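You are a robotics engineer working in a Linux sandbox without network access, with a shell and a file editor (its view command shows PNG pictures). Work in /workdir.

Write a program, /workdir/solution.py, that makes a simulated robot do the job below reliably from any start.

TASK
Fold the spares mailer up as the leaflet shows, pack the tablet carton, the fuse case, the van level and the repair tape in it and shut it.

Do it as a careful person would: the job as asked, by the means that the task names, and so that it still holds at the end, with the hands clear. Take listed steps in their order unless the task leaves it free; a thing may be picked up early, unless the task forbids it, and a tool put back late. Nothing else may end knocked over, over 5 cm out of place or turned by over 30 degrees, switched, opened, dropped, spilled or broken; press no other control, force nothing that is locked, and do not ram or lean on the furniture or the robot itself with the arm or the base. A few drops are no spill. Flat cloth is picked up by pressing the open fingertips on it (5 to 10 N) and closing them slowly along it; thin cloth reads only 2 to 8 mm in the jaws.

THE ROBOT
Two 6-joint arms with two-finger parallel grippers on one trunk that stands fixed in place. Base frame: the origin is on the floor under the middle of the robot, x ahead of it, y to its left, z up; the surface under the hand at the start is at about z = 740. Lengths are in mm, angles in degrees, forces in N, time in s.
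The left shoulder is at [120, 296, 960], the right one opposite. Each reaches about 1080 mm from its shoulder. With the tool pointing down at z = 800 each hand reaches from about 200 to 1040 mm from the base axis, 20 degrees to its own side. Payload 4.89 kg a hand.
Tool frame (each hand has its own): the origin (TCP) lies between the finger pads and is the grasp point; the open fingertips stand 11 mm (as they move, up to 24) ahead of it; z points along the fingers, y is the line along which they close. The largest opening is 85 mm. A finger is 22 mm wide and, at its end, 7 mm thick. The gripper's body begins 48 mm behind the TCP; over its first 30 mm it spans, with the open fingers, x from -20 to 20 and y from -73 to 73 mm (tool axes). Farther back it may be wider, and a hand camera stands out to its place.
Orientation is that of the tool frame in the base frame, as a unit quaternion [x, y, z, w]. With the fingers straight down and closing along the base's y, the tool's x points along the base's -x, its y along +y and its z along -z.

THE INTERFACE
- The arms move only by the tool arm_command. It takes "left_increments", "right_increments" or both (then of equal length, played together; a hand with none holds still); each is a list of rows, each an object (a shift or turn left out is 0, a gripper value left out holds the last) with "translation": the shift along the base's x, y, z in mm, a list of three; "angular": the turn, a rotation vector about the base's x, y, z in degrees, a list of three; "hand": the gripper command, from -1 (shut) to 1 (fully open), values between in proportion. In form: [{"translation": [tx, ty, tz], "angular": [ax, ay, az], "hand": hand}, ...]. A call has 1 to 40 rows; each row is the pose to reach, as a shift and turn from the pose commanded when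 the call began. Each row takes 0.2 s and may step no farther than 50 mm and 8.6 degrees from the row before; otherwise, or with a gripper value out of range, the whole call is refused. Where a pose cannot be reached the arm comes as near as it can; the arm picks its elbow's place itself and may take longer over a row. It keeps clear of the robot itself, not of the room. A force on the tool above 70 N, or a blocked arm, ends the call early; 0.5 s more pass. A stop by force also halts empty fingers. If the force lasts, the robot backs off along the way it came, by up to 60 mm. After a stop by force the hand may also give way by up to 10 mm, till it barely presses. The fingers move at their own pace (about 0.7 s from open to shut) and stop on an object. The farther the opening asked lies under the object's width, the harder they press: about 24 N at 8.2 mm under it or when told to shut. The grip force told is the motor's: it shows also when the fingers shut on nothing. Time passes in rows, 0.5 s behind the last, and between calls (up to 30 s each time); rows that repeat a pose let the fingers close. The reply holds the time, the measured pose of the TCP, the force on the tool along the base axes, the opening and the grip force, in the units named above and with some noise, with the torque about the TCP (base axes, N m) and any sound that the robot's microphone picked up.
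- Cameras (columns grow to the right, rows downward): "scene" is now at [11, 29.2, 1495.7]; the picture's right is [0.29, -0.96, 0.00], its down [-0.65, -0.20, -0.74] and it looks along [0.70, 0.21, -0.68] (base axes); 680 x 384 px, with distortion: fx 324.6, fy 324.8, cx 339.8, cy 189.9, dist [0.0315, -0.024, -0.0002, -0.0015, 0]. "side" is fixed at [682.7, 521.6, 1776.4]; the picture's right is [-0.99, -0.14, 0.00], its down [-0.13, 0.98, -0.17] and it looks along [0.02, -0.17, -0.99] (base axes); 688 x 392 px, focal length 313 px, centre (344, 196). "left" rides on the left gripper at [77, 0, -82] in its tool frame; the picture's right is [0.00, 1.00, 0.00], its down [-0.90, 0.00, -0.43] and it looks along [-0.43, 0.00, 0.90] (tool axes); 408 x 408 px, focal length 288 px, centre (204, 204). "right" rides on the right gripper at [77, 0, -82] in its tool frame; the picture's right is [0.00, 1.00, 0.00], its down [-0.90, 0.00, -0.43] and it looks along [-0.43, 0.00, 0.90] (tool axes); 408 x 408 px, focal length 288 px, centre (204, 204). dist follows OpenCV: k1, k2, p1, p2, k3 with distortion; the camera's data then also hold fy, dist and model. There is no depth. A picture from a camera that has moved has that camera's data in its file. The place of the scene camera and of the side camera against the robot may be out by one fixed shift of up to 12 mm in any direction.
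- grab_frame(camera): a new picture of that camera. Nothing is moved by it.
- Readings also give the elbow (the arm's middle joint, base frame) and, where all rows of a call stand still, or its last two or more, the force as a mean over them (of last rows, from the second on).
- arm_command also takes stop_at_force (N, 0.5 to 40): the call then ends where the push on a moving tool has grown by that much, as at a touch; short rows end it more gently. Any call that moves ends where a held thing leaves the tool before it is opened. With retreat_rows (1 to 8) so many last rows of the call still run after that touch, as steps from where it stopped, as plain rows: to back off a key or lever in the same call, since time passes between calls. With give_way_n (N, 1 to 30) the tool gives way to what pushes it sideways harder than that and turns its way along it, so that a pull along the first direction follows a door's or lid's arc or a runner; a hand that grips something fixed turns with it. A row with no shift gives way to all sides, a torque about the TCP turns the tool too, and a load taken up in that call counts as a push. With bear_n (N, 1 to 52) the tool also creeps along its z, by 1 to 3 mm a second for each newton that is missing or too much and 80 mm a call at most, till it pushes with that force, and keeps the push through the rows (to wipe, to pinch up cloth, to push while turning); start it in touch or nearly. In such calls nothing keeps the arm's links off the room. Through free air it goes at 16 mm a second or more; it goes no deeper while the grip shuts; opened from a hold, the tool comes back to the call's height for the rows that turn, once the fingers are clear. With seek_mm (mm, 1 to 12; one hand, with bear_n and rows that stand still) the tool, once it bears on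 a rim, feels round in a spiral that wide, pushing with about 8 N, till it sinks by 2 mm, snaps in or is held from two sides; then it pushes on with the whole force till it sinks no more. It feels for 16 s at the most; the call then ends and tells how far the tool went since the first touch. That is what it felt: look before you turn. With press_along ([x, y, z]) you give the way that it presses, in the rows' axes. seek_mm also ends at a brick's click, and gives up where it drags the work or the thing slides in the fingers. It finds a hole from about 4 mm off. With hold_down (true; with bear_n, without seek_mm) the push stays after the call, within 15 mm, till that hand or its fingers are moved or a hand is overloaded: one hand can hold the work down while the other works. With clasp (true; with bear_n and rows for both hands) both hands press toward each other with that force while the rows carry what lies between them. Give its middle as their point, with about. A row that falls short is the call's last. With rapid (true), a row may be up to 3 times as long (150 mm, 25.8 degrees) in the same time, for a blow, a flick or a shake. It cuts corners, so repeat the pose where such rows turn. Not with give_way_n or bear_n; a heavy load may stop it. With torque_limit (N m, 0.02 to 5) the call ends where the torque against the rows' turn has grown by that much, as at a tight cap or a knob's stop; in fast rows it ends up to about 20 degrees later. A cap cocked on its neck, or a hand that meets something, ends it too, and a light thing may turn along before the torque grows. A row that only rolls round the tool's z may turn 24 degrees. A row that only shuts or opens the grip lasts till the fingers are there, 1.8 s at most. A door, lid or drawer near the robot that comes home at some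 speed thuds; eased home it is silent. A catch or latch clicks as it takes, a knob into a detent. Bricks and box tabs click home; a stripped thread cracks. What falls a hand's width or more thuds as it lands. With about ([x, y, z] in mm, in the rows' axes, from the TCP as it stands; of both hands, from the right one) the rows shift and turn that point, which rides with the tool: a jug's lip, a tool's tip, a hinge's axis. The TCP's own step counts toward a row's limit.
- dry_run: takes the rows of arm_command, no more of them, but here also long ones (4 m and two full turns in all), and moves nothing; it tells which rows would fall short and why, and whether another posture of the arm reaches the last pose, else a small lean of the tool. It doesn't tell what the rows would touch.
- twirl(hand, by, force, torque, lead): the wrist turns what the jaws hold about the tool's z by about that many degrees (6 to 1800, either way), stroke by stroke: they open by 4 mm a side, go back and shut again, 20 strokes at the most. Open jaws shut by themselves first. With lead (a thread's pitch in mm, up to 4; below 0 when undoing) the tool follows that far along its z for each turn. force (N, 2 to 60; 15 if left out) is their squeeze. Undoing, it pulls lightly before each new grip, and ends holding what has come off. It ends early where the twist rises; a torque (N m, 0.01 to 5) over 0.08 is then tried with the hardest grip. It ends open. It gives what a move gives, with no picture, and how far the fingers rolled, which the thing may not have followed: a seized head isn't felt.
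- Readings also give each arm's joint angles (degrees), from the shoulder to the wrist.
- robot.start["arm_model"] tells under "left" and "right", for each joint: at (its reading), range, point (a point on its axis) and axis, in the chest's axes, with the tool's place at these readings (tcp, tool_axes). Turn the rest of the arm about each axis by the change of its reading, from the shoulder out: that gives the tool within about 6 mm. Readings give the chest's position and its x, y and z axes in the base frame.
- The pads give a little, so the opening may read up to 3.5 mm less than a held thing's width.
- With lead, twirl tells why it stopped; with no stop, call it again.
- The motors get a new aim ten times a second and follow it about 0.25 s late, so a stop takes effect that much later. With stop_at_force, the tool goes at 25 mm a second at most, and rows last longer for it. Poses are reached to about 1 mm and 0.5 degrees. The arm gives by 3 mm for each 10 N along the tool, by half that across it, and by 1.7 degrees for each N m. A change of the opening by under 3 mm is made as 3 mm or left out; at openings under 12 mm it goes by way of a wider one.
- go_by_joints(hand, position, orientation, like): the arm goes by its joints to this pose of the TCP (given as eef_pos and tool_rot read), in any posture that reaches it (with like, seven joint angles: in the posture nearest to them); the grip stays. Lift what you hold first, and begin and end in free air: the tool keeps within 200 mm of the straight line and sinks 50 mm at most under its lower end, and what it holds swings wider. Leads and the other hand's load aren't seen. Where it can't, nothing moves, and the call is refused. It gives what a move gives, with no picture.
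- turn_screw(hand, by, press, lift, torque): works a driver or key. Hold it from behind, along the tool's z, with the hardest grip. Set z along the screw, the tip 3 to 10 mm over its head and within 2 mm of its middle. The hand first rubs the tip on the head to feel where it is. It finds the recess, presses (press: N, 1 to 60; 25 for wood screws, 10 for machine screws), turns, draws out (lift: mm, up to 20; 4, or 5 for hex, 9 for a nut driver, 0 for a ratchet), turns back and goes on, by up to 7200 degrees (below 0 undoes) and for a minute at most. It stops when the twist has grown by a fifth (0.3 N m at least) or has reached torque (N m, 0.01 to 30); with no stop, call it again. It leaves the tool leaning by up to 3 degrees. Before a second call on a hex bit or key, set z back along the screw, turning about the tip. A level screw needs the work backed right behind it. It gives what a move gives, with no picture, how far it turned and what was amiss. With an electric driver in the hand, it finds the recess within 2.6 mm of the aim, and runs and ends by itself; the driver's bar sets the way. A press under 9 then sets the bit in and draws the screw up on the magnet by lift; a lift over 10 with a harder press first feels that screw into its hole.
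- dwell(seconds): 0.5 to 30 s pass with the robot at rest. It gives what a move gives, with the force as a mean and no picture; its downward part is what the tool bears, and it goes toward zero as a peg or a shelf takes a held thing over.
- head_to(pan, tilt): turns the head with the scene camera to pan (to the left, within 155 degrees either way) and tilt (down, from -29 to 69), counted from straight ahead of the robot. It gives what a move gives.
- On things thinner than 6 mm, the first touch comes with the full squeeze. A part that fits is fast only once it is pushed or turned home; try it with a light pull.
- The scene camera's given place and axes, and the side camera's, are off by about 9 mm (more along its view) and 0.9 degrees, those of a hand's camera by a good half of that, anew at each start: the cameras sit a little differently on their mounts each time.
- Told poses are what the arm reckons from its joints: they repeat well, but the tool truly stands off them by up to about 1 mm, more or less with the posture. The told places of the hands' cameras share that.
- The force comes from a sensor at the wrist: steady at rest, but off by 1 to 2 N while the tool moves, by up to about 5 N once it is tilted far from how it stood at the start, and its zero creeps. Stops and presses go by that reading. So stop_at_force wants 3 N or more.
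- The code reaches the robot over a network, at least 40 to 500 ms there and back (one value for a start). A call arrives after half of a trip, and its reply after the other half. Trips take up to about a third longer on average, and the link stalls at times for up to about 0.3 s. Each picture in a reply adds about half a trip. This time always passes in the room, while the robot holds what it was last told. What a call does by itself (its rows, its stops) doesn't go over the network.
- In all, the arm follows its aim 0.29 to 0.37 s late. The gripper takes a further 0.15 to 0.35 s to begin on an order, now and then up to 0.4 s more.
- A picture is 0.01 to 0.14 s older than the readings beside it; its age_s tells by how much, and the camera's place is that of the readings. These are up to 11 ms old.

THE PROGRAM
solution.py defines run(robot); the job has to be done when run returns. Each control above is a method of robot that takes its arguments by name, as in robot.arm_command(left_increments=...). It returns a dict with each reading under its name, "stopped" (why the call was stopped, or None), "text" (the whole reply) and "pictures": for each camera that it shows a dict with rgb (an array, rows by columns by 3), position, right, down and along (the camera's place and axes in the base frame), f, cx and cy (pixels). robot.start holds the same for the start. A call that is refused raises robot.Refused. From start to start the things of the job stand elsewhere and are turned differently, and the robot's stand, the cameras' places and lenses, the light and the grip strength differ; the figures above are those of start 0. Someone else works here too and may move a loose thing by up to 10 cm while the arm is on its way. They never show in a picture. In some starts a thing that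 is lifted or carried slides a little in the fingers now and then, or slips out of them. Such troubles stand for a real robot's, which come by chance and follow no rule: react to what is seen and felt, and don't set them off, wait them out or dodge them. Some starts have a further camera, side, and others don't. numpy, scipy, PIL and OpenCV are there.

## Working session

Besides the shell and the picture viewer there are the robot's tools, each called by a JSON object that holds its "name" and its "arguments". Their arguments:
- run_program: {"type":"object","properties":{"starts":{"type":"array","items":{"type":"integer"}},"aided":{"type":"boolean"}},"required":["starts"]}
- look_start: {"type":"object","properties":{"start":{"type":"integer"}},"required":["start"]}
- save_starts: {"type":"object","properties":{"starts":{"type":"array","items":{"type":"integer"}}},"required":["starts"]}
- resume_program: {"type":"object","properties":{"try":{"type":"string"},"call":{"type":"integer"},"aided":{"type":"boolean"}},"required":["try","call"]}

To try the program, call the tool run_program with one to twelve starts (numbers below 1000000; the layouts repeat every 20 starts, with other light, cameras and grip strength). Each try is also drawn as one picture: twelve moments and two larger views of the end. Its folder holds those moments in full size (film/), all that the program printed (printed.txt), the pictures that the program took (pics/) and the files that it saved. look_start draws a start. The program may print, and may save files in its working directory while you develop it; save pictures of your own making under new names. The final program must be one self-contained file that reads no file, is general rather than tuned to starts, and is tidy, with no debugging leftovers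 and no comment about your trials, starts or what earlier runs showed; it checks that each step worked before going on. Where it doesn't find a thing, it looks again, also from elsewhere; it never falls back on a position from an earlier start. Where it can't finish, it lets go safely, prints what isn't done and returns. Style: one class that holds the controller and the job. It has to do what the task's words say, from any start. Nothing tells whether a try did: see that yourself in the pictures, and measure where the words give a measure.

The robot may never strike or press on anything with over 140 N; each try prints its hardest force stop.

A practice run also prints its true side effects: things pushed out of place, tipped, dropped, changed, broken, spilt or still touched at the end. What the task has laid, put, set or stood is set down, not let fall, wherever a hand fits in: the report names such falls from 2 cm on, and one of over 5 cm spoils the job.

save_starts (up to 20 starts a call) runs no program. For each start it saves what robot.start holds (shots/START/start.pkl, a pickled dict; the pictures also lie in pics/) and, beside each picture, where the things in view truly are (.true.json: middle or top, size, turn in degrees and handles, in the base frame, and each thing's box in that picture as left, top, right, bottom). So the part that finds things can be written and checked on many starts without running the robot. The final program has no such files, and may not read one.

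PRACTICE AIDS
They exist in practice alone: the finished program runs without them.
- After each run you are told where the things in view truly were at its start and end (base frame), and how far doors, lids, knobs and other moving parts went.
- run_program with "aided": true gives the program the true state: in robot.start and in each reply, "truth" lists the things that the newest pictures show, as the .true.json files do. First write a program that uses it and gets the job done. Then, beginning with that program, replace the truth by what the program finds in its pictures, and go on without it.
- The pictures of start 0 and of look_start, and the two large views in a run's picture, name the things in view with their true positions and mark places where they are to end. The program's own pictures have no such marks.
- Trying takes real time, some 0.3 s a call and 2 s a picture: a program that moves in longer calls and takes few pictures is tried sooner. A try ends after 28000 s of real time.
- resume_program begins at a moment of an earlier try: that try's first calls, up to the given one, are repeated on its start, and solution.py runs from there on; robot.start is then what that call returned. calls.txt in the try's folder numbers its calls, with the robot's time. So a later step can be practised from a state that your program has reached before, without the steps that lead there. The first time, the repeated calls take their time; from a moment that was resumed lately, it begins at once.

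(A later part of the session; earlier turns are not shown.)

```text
truly, at the end (base frame, mm): spares mailer middle [722.0, 352.0, 741.0], turned -156.0 degrees; tablet carton middle [1018.0, 422.0, 749.0], turned 132.0 degrees; spares mailer inside top [724.0, 349.0, 743.0], turned -156.0 degrees; fuse case middle [1097.0, 458.0, 749.0], turned 133.0 degrees; van level middle [542.0, 132.0, 748.0], turned -18.0 degrees; repair tape middle [844.0, -36.0, 749.0], turned 134.0 degrees; spares mailer right outer wall middle [606.0, 300.0, 741.0], turned to -0.0 degrees (shut 90.0, open 0.0); spares mailer right front ear middle [579.0, 380.0, 741.0], turned to -0.0 degrees (shut 90.0, open 0.0); spares mailer right wall top middle [576.0, 287.0, 741.0], turned to 0.0 degrees (shut 90.0, open 0.0); spares mailer right inner wall middle [547.0, 274.0, 741.0], turned to 0.0 degrees (shut 90.0, open 0.0); spares mailer front wall middle [688.0, 430.0, 741.0], turned to 0.0 degrees (shut 90.0, open 0.0); spares mailer right back ear middle [647.0, 227.0, 741.0], turned to 0.0 degrees (shut 90.0, open 0.0); spares mailer back wall middle [757.0, 274.0, 741.0], turned to -0.0 degrees (shut 90.0, open 0.0); spares mailer right lid wing middle [693.0, 153.0, 741.0], turned to 0.0 degrees (shut 90.0, open 0.0); spares mailer lid middle [792.0, 198.0, 741.0], turned to -0.0 degrees (shut 90.0, open 0.0); spares mailer left front ear middle [797.0, 478.0, 741.0], turned to -0.0 degrees (shut 90.0, open 0.0)
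truly, parts that move: spares mailer right front ear turns from 90 (shut) to 0 (open) degrees: -0 at the start, -0 to -0 on the way, -0 at the end; spares mailer right inner wall turns from 90 (shut) to 0 (open) degrees: 0 at the start, 0 to 0 on the way, 0 at the end; spares mailer right wall top turns from 90 (shut) to 0 (open) degrees: 0 at the start, 0 to 0 on the way, 0 at the end; spares mailer right lid wing turns from 90 (shut) to 0 (open) degrees: 0 at the start, 0 to 0 on the way, 0 at the end; spares mailer right outer wall turns from 90 (shut) to 0 (open) degrees: -0 at the start, -0 to -0 on the way, -0 at the end; spares mailer front wall turns from 90 (shut) to 0 (open) degrees: 0 at the start, 0 to 0 on the way, 0 at the end; spares mailer right back ear turns from 90 (shut) to 0 (open) degrees: 0 at the start, 0 to 0 on the way, 0 at the end; spares mailer tuck flap turns from 90 (shut) to 0 (open) degrees: -0 at the start, -0 to -0 on the way, -0 at the end

start 46: the program ran to its end; ended at 53 s after 37 calls; force stops 0; side effects: none; picture: runs/024_start46/film.png
truly, at the start (base frame, mm): spares mailer middle [793.0, 153.0, 741.0], turned -172.0 degrees; tablet carton middle [1019.0, -23.0, 749.0], turned -120.0 degrees; spares mailer inside top [794.0, 149.0, 743.0], turned -172.0 degrees; fuse case middle [1080.0, 147.0, 749.0], turned -123.0 degrees; van level middle [421.0, -6.0, 748.0], turned -75.0 degrees; repair tape middle [610.0, -25.0, 749.0], turned 78.0 degrees; spares mailer right front ear middle [663.0, 220.0, 741.0], turned to -0.0 degrees (shut 90.0, open 0.0); spares mailer right wall top middle [635.0, 132.0, 741.0], turned to 0.0 degrees (shut 90.0, open 0.0); spares mailer right inner wall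 middle [603.0, 127.0, 741.0], turned to 0.0 degrees (shut 90.0, open 0.0); spares mailer right outer wall middle [667.0, 136.0, 741.0], turned to -0.0 degrees (shut 90.0, open 0.0); spares mailer front wall middle [782.0, 238.0, 741.0], turned to 0.0 degrees (shut 90.0, open 0.0); spares mailer right back ear middle [686.0, 54.0, 741.0], turned to 0.0 degrees (shut 90.0, open 0.0); spares mailer back wall middle [805.0, 68.0, 741.0], turned to -0.0 degrees (shut 90.0, open 0.0); spares mailer left front ear middle [900.0, 253.0, 741.0], turned to -0.0 degrees (shut 90.0, open 0.0); spares mailer right lid wing middle [709.0, -30.0, 741.0], turned to 0.0 degrees (shut 90.0, open 0.0); spares mailer left outer wall middle [919.0, 170.0, 741.0], turned to -0.0 degrees (shut 90.0, open 0.0)
truly, at the end (base frame, mm): spares mailer middle [793.0, 153.0, 741.0], turned -172.0 degrees; tablet carton middle [1019.0, -23.0, 749.0], turned -120.0 degrees; spares mailer inside top [794.0, 149.0, 743.0], turned -172.0 degrees; fuse case middle [1080.0, 147.0, 749.0], turned -123.0 degrees; van level middle [421.0, -6.0, 748.0], turned -75.0 degrees; repair tape middle [610.0, -25.0, 749.0], turned 78.0 degrees; spares mailer right outer wall middle [667.0, 136.0, 741.0], turned to -0.0 degrees (shut 90.0, open 0.0); spares mailer right front ear middle [663.0, 220.0, 741.0], turned to -0.0 degrees (shut 90.0, open 0.0); spares mailer front wall middle [782.0, 238.0, 741.0], turned to 0.0 degrees (shut 90.0, open 0.0); spares mailer right wall top middle [635.0, 132.0, 741.0], turned to 0.0 degrees (shut 90.0, open 0.0); spares mailer right back ear middle [686.0, 54.0, 741.0], turned to 0.0 degrees (shut 90.0, open 0.0); spares mailer back wall middle [805.0, 68.0, 741.0],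 turned to -0.0 degrees (shut 90.0, open 0.0); spares mailer right inner wall middle [603.0, 127.0, 741.0], turned to 0.0 degrees (shut 90.0, open 0.0); spares mailer left outer wall middle [919.0, 170.0, 741.0], turned to -0.0 degrees (shut 90.0, open 0.0); spares mailer right lid wing middle [709.0, -30.0, 741.0], turned to 0.0 degrees (shut 90.0, open 0.0); spares mailer left front ear middle [900.0, 253.0, 741.0], turned to -0.0 degrees (shut 90.0, open 0.0)
truly, parts that move: spares mailer right front ear turns from 90 (shut) to 0 (open) degrees: -0 at the start, -0 to -0 on the way, -0 at the end; spares mailer right wall top turns from 90 (shut) to 0 (open) degrees: 0 at the start, 0 to 0 on the way, 0 at the end; spares mailer right inner wall turns from 90 (shut) to 0 (open) degrees: 0 at the start, 0 to 0 on the way, 0 at the end; spares mailer right outer wall turns from 90 (shut) to 0 (open) degrees: -0 at the start, -0 to -0 on the way, -0 at the end; spares mailer front wall turns from 90 (shut) to 0 (open) degrees: 0 at the start, 0 to 0 on the way, 0 at the end; spares mailer right back ear turns from 90 (shut) to 0 (open) degrees: 0 at the start, 0 to 0 on the way, 0 at the end; spares mailer back wall turns from 90 (shut) to 0 (open) degrees: -0 at the start, -0 to -0 on the way, -0 at the end; spares mailer left front ear turns from 90 (shut) to 0 (open) degrees: -0 at the start, -0 to -0 on the way, -0 at the end

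start 47: the program ran to its end; ended at 55 s after 37 calls; force stops 0; side effects: none; picture: runs/024_start47/film.png
truly, at the start (base frame, mm): spares mailer middle [748.0, 360.0, 741.0], turned -116.0 degrees; tablet carton middle [1058.0, 505.0, 749.0], turned 104.0 degrees; spares mailer inside top [751.0, 358.0, 743.0], turned -116.0 degrees; fuse case middle [946.0, 470.0, 749.0], turned 47.0 degrees; van level middle [572.0, 169.0, 748.0], turned 68.0 degrees; repair tape middle [718.0, 73.0, 749.0], turned 24.0 degrees; spares mailer right inner wall middle [664.0, 187.0, 741.0], turned to 0.0 degrees (shut 90.0, open 0.0); spares mailer right wall top middle [678.0, 216.0, 741.0], turned to 0.0 degrees (shut 90.0, open 0.0); spares mailer front wall middle [671.0, 397.0, 741.0], turned to 0.0 degrees (shut 90.0, open 0.0); spares mailer left front ear middle [725.0, 504.0, 741.0], turned to -0.0 degrees (shut 90.0, open 0.0); spares mailer right outer wall middle [692.0, 245.0, 741.0], turned to -0.0 degrees (shut 90.0, open 0.0); spares mailer right front ear middle [620.0, 289.0, 741.0], turned to -0.0 degrees (shut 90.0, open 0.0); spares mailer right back ear middle [771.0, 215.0, 741.0], turned to 0.0 degrees (shut 90.0, open 0.0); spares mailer left outer wall middle [804.0, 474.0, 741.0], turned to -0.0 degrees (shut 90.0, open 0.0); spares mailer left wall top middle [818.0, 503.0, 741.0], turned to 0.0 degrees (shut 90.0, open 0.0); spares mailer right lid wing middle [854.0, 188.0, 741.0], turned to 0.0 degrees (shut 90.0, open 0.0)
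truly, at the end (base frame, mm): spares mailer middle [748.0, 360.0, 741.0], turned -116.0 degrees; tablet carton middle [1058.0, 505.0, 749.0], turned 104.0 degrees; spares mailer inside top [751.0, 358.0, 743.0], turned -116.0 degrees; fuse case middle [946.0, 470.0, 749.0], turned 47.0 degrees; van level middle [572.0, 169.0, 748.0], turned 68.0 degrees; repair tape middle [718.0, 73.0, 749.0], turned 24.0 degrees; spares mailer front wall middle [671.0, 397.0, 741.0], turned to 0.0 degrees (shut 90.0, open 0.0); spares mailer right front ear middle [620.0, 289.0, 741.0], turned to -0.0 degrees (shut 90.0, open 0.0); spares mailer right outer wall middle [692.0, 245.0, 741.0], turned to -0.0 degrees (shut 90.0, open 0.0); spares mailer right wall top middle [678.0, 216.0, 741.0], turned to 0.0 degrees (shut 90.0, open 0.0); spares mailer right inner wall middle [664.0, 187.0, 741.0], turned to 0.0 degrees (shut 90.0, open 0.0); spares mailer back wall middle [825.0, 322.0, 741.0], turned to -0.0 degrees (shut 90.0, open 0.0); spares mailer left front ear middle [725.0, 504.0, 741.0], turned to -0.0 degrees (shut 90.0, open 0.0); spares mailer right back ear middle [771.0, 215.0, 741.0], turned to 0.0 degrees (shut 90.0, open 0.0); spares mailer left outer wall middle [804.0, 474.0, 741.0], turned to -0.0 degrees (shut 90.0, open 0.0); spares mailer left wall top middle [818.0, 503.0, 741.0], turned to 0.0 degrees (shut 90.0, open 0.0)
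truly, parts that move: spares mailer right inner wall turns from 90 (shut) to 0 (open) degrees: 0 at the start, 0 to 0 on the way, 0 at the end; spares mailer right wall top turns from 90 (shut) to 0 (open) degrees: 0 at the start, 0 to 0 on the way, 0 at the end; spares mailer front wall turns from 90 (shut) to 0 (open) degrees: 0 at the start, 0 to 0 on the way, 0 at the end; spares mailer left front ear turns from 90 (shut) to 0 (open) degrees: -0 at the start, -0 to -0 on the way, -0 at the end; spares mailer right outer wall turns from 90 (shut) to 0 (open) degrees: -0 at the start, -0 to -0 on the way, -0 at the end; spares mailer right front ear turns from 90 (shut) to 0 (open) degrees: -0 at the start, -0 to -0 on the way, -0 at the end; spares mailer right back ear turns from 90 (shut) to 0 (open) degrees: 0 at the start, 0 to 0 on the way, 0 at the end; spares mailer left outer wall turns from 90 (shut) to 0 (open) degrees: -0 at the start, -0 to -0 on the way, -0 at the end

start 48: the program ran to its end; ended at 56 s after 37 calls; force stops 0; side effects: none; picture: runs/024_start48/film.png
truly, at the start (base frame, mm): spares mailer middle [798.0, 337.0, 741.0], turned -142.0 degrees; tablet carton middle [1061.0, 353.0, 749.0], turned -23.0 degrees; spares mailer inside top [800.0, 333.0, 743.0], turned -142.0 degrees; fuse case middle [1060.0, 580.0, 749.0], turned 15.0 degrees; van level middle [687.0, -17.0, 748.0], turned -139.0 degrees; repair tape middle [698.0, 125.0, 749.0], turned -50.0 degrees; spares mailer right inner wall middle [648.0, 218.0, 741.0], turned to 0.0 degrees (shut 90.0, open 0.0); spares mailer right wall top middle [673.0, 237.0, 741.0], turned to 0.0 degrees (shut 90.0, open 0.0); spares mailer right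 front ear middle [652.0, 328.0, 741.0], turned to -0.0 degrees (shut 90.0, open 0.0); spares mailer right back ear middle [756.0, 196.0, 741.0], turned to 0.0 degrees (shut 90.0, open 0.0); spares mailer right lid wing middle [819.0, 136.0, 741.0], turned to 0.0 degrees (shut 90.0, open 0.0); spares mailer right outer wall middle [698.0, 257.0, 741.0], turned to -0.0 degrees (shut 90.0, open 0.0)
truly, at the end (base frame, mm): spares mailer middle [798.0, 337.0, 741.0], turned -142.0 degrees; tablet carton middle [1061.0, 353.0, 749.0], turned -23.0 degrees; spares mailer inside top [800.0, 333.0, 743.0], turned -142.0 degrees; fuse case middle [1060.0, 580.0, 749.0], turned 15.0 degrees; van level middle [687.0, -17.0, 748.0], turned -139.0 degrees; repair tape middle [698.0, 125.0, 749.0], turned -50.0 degrees; spares mailer right front ear middle [652.0, 328.0, 741.0], turned to -0.0 degrees (shut 90.0, open 0.0); spares mailer front wall middle [745.0, 403.0, 741.0], turned to 0.0 degrees (shut 90.0, open 0.0); spares mailer right outer wall middle [698.0, 257.0, 741.0], turned to -0.0 degrees (shut 90.0, open 0.0); spares mailer right wall top middle [673.0, 237.0, 741.0], turned to 0.0 degrees (shut 90.0, open 0.0); spares mailer right inner wall middle [648.0, 218.0, 741.0], turned to 0.0 degrees (shut 90.0, open 0.0); spares mailer right back ear middle [756.0, 196.0, 741.0], turned to 0.0 degrees (shut 90.0, open 0.0); spares mailer back wall middle [851.0, 269.0, 741.0], turned to -0.0 degrees (shut 90.0, open 0.0); spares mailer left front ear middle [840.0, 477.0, 741.0], turned to -0.0 degrees (shut 90.0, open 0.0); spares mailer left outer wall middle [898.0, 416.0, 741.0], turned to -0.0 degrees (shut 90.0, open 0.0); spares mailer right lid wing middle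 [819.0, 136.0, 741.0], turned to 0.0 degrees (shut 90.0, open 0.0)
truly, parts that move: spares mailer right inner wall turns from 90 (shut) to 0 (open) degrees: 0 at the start, 0 to 0 on the way, 0 at the end; spares mailer right wall top turns from 90 (shut) to 0 (open) degrees: 0 at the start, 0 to 0 on the way, 0 at the end; spares mailer right front ear turns from 90 (shut) to 0 (open) degrees: -0 at the start, -0 to -0 on the way, -0 at the end; spares mailer right back ear turns from 90 (shut) to 0 (open) degrees: 0 at the start, 0 to 0 on the way, 0 at the end; spares mailer right lid wing turns from 90 (shut) to 0 (open) degrees: 0 at the start, 0 to 0 on the way, 0 at the end; spares mailer right outer wall turns from 90 (shut) to 0 (open) degrees: -0 at the start, -0 to -0 on the way, -0 at the end; spares mailer back wall turns from 90 (shut) to 0 (open) degrees: -0 at the start, -0 to -0 on the way, -0 at the end; spares mailer lid turns from 90 (shut) to 0 (open) degrees: -0 at the start, -0 to -0 on the way, -0 at the end

start 49: the program ran to its end; ended at 52 s after 37 calls; force stops 0; side effects: none; picture: runs/024_start49/film.png
truly, at the start (base frame, mm): spares mailer middle [775.0, 133.0, 741.0], turned 156.0 degrees; tablet carton middle [1004.0, 180.0, 749.0], turned -24.0 degrees; spares mailer inside top [773.0, 129.0, 743.0], turned 156.0 degrees; fuse case middle [1061.0, -79.0, 749.0], turned -175.0 degrees; van level middle [503.0, 43.0, 748.0], turned 131.0 degrees; repair tape middle [486.0, -49.0, 749.0], turned 37.0 degrees; spares mailer right inner wall middle [599.0, 211.0, 741.0], turned to 0.0 degrees (shut 90.0, open 0.0); spares mailer right wall top middle [628.0, 198.0, 741.0], turned to 0.0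 degrees (shut 90.0, open 0.0); spares mailer right outer wall middle [658.0, 185.0, 741.0], turned to -0.0 degrees (shut 90.0, open 0.0); spares mailer right front ear middle [699.0, 259.0, 741.0], turned to -0.0 degrees (shut 90.0, open 0.0); spares mailer right back ear middle [631.0, 105.0, 741.0], turned to 0.0 degrees (shut 90.0, open 0.0); spares mailer tuck flap middle [673.0, -95.0, 741.0], turned to -0.0 degrees (shut 90.0, open 0.0); spares mailer right lid wing middle [606.0, 21.0, 741.0], turned to 0.0 degrees (shut 90.0, open 0.0); spares mailer front wall middle [809.0, 211.0, 741.0], turned to 0.0 degrees (shut 90.0, open 0.0); spares mailer back wall middle [740.0, 55.0, 741.0], turned to -0.0 degrees (shut 90.0, open 0.0); spares mailer lid middle [706.0, -22.0, 741.0], turned to -0.0 degrees (shut 90.0, open 0.0)
truly, at the end (base frame, mm): spares mailer middle [775.0, 133.0, 741.0], turned 156.0 degrees; tablet carton middle [1004.0, 180.0, 749.0], turned -24.0 degrees; spares mailer inside top [773.0, 129.0, 743.0], turned 156.0 degrees; fuse case middle [1061.0, -79.0, 749.0], turned -175.0 degrees; van level middle [503.0, 43.0, 748.0], turned 131.0 degrees; repair tape middle [486.0, -49.0, 749.0], turned 37.0 degrees; spares mailer right outer wall middle [658.0, 185.0, 741.0], turned to -0.0 degrees (shut 90.0, open 0.0); spares mailer right back ear middle [631.0, 105.0, 741.0], turned to 0.0 degrees (shut 90.0, open 0.0); spares mailer right wall top middle [628.0, 198.0, 741.0], turned to 0.0 degrees (shut 90.0, open 0.0); spares mailer right inner wall middle [599.0, 211.0, 741.0], turned to 0.0 degrees (shut 90.0, open 0.0); spares mailer back wall middle [740.0, 55.0, 741.0], turned to -0.0 degrees (shut 90.0, open 0.0); spares mailer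 right front ear middle [699.0, 259.0, 741.0], turned to -0.0 degrees (shut 90.0, open 0.0); spares mailer right lid wing middle [606.0, 21.0, 741.0], turned to 0.0 degrees (shut 90.0, open 0.0); spares mailer front wall middle [809.0, 211.0, 741.0], turned to 0.0 degrees (shut 90.0, open 0.0); spares mailer lid middle [706.0, -22.0, 741.0], turned to -0.0 degrees (shut 90.0, open 0.0); spares mailer left back ear middle [850.0, 7.0, 741.0], turned to 0.0 degrees (shut 90.0, open 0.0)
truly, parts that move: spares mailer right inner wall turns from 90 (shut) to 0 (open) degrees: 0 at the start, 0 to 0 on the way, 0 at the end; spares mailer right wall top turns from 90 (shut) to 0 (open) degrees: 0 at the start, 0 to 0 on the way, 0 at the end; spares mailer right outer wall turns from 90 (shut) to 0 (open) degrees: -0 at the start, -0 to -0 on the way, -0 at the end; spares mailer right front ear turns from 90 (shut) to 0 (open) degrees: -0 at the start, -0 to -0 on the way, -0 at the end; spares mailer right back ear turns from 90 (shut) to 0 (open) degrees: 0 at the start, 0 to 0 on the way, 0 at the end; spares mailer tuck flap turns from 90 (shut) to 0 (open) degrees: -0 at the start, -0 to -0 on the way, -0 at the end; spares mailer right lid wing turns from 90 (shut) to 0 (open) degrees: 0 at the start, 0 to 0 on the way, 0 at the end; spares mailer front wall turns from 90 (shut) to 0 (open) degrees: 0 at the start, 0 to 0 on the way, 0 at the end
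```

```bash
cd /workdir/runs; for n in 40 41 42 43 44 45 46 47 48 49; do echo "== $n"; grep -v "sight.*False" 024_start$n/log.txt | sed 's/array//g' | tr '\n' ';' | cut -c1-700; echo; done
```

```text
== 40
37 t56 track l True 0.32/0.32 moved 26 off [ 0.6 -0.3] 0.1 tilt 0 ;table [232.1  46.3 740. ] 44.5 830.0 edge shift 0 now 130 work [510.  30. 740.] mounts {'right': ([ 2.4,  4.9, -3.6, -0.4,  0.7,  0.7]), 'left': ([-2.8, -2.9, -8. ,  0.2, -0. ,  0. ])};37 t56 sight tc True [0.6 1.7] 0;37 t56 sight fc True [-0.2  0.6] 1;37 t56 {'tc': ([1., 2.]), 'fc': ([-0.,  1.]), 'vl': ([ 17., -15.]), 'rt': ([ 16., -12.])};

== 41
37 t52 track l True 0.34/0.34 moved 14 off [ 1.6 -0.2] 0.5 tilt 0 ;table [231.2  58.3 740. ] 45.5 818.0 edge shift 2 now 126 work [480.  30. 740.] mounts {'right': ([-5.5, -0.7, -0.5,  0.1, -0. , -0.5]), 'left': ([-4.3, -1.9,  6. , -0.3, -0.3,  0.6])};37 t52 sight fc True [-1.7 -0.7] 0;37 t52 {'tc': ([14., 14.]), 'fc': ([-2., -1.]), 'vl': ([12.,  8.]), 'rt': ([13.,  7.])};

== 42
37 t54 track l True 0.35/0.34 moved 14 off [ 1.2 -0.8] -0.3 tilt 0 ;table [206.2  45.3 740. ] 45.0 834.0 edge shift -2 now 112 work [500.  40. 740.] mounts {'right': ([-6. , -1. ,  6.1,  0.3,  0.6, -0.2]), 'left': ([ 2.3, -1.6,  8. , -0. ,  0.2, -0.2])};37 t54 sight fc True [-2.5 -0.3] 0;37 t54 {'tc': ([-4., -6.]), 'fc': ([-3., -0.]), 'vl': ([ -8., -10.]), 'rt': ([ -5., -10.])};

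== 43
37 t55 track l True 0.36/0.36 moved 10 off [ 1.1 -0.6] 0.2 tilt 0 ;table [212.8  56.2 740. ] 44.0 826.0 edge shift -4 now 103 work [500.  50. 740.] mounts {'right': ([ 0.9,  2.4, -9.8,  0.6,  0.2,  0.1]), 'left': ([-3.1, -2. , 10.2, -0.4,  0.3, -0.2])};37 t55 {'tc': ([  1., -12.]), 'fc': ([ -5., -12.]), 'vl': ([-8., -7.]), 'rt': ([-8., -9.])};

== 44
37 t51 track l True 0.34/0.33 moved 15 off [-1.9  0.9] -0.3 tilt 0 ;table [197. 287. 740.] 0.0 806.0 edge shift 6 now -281 work [440. 100. 740.] mounts {'right': ([-0.6,  2.6, -7.5, -0. , -0.1,  0.1]), 'left': ([ 4.2, -0.9,  0.9, -0.1, -0.1, -0.2])};37 t51 sight tc True [ 0.6 -0.8] 1;37 t51 sight fc True [-1.7 -0.2] -1;37 t51 {'tc': ([ 1., -1.]), 'fc': ([-2., -0.]), 'vl': ([-2., 11.]), 'rt': ([-2., 13.])};

== 45
50 t81 track l True 0.28/0.28 moved 23 off [ 1.7 -1. ] -0.0 tilt 0 ;table [225.6  52.6 740. ] 45.5 772.0 edge shift 2 now 126 work [480.  90. 740.] mounts {'right': ([  1.1,   3.4, -12.8,   0.2,  -0. ,   0.1]), 'left': ([ 4.1, -1.4, -0.9,  0.4,  0.3, -0.3])};50 t81 sight tc True [2.2 0. ] 1;50 t81 {'fc': ([-50., -12.]), 'vl': ([-10.,   0.]), 'rt': ([-28.,  10.]), 'tc': ([2., 0.])};

== 46
37 t53 track l True 0.31/0.31 moved 9 off [0.2 0.8] 0.5 tilt 0 ;table [205.5 283.2 740. ] -0.5 818.0 edge shift -4 now -289 work [520.  80. 740.] mounts {'right': ([-5. ,  1.6,  5.5, -0.3,  0. , -0. ]), 'left': ([ 3.5,  0.3,  3.2, -0.2,  0.3,  0.5])};37 t53 sight tc True [-0.6  1.1] 1;37 t53 sight fc True [-4.5  0.1] 0;37 t53 {'tc': ([-1.,  1.]), 'fc': ([-4.,  0.]), 'vl': ([6., 1.]), 'rt': ([7., 0.])};

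== 47
37 t55 track l True 0.17/0.34 moved 31 off [ 1.  -0.7] -0.0 tilt 0 ;table [210.9  53.6 740. ] 44.5 784.0 edge shift 0 now 110 work [480.  90. 740.] mounts {'right': ([ 0.3,  2.6, -7.9,  0.3,  0.1, -0.4]), 'left': ([-1.8,  2. , -7.3, -0. , -0.3, -0.3])};37 t55 sight tc True [ 0.2 -0.9] 0;37 t55 sight fc True [-1.5 -0.2] 1;37 t55 {'tc': ([ 0., -1.]), 'fc': ([-2., -0.]), 'vl': ([-19.,  -2.]), 'rt': ([-28.,  -3.])};

== 48
37 t56 track l True 0.29/0.29 moved 10 off [ 1.9 -2.1] -0.3 tilt 0 ;table [219.9  52.6 740. ] 45.5 820.0 edge shift 0 now 120 work [500.  50. 740.] mounts {'right': ([ 0.4,  1.9, -7.8,  0.4,  0.2, -0.7]), 'left': ([ 0.7,  4.9, -2.8,  0.4,  0.2,  0.1])};37 t56 sight tc True [ 6.6 -0.1] 0;37 t56 {'tc': ([ 7., -0.]), 'fc': ([-16.,  -1.]), 'vl': ([-2.,  4.]), 'rt': ([-4.,  3.])};

== 49
37 t52 track l True 0.04/0.28 moved 29 off [ 0.4 -0.7] 0.4 tilt 0 ;table [181.3 265.4 740. ] -0.5 812.0 edge shift -20 now -287 work [520.  70. 740.] mounts {'right': ([ -1.3,   4.1, -11.2,  -0.1,  -0.2,   0.4]), 'left': ([ 4.4, -1.4, 12. , -0. ,  0.2, -0.3])};37 t52 {'tc': ([-36., -12.]), 'fc': ([-41.,  -7.]), 'vl': ([-22., -11.]), 'rt': ([-21., -11.])};
```

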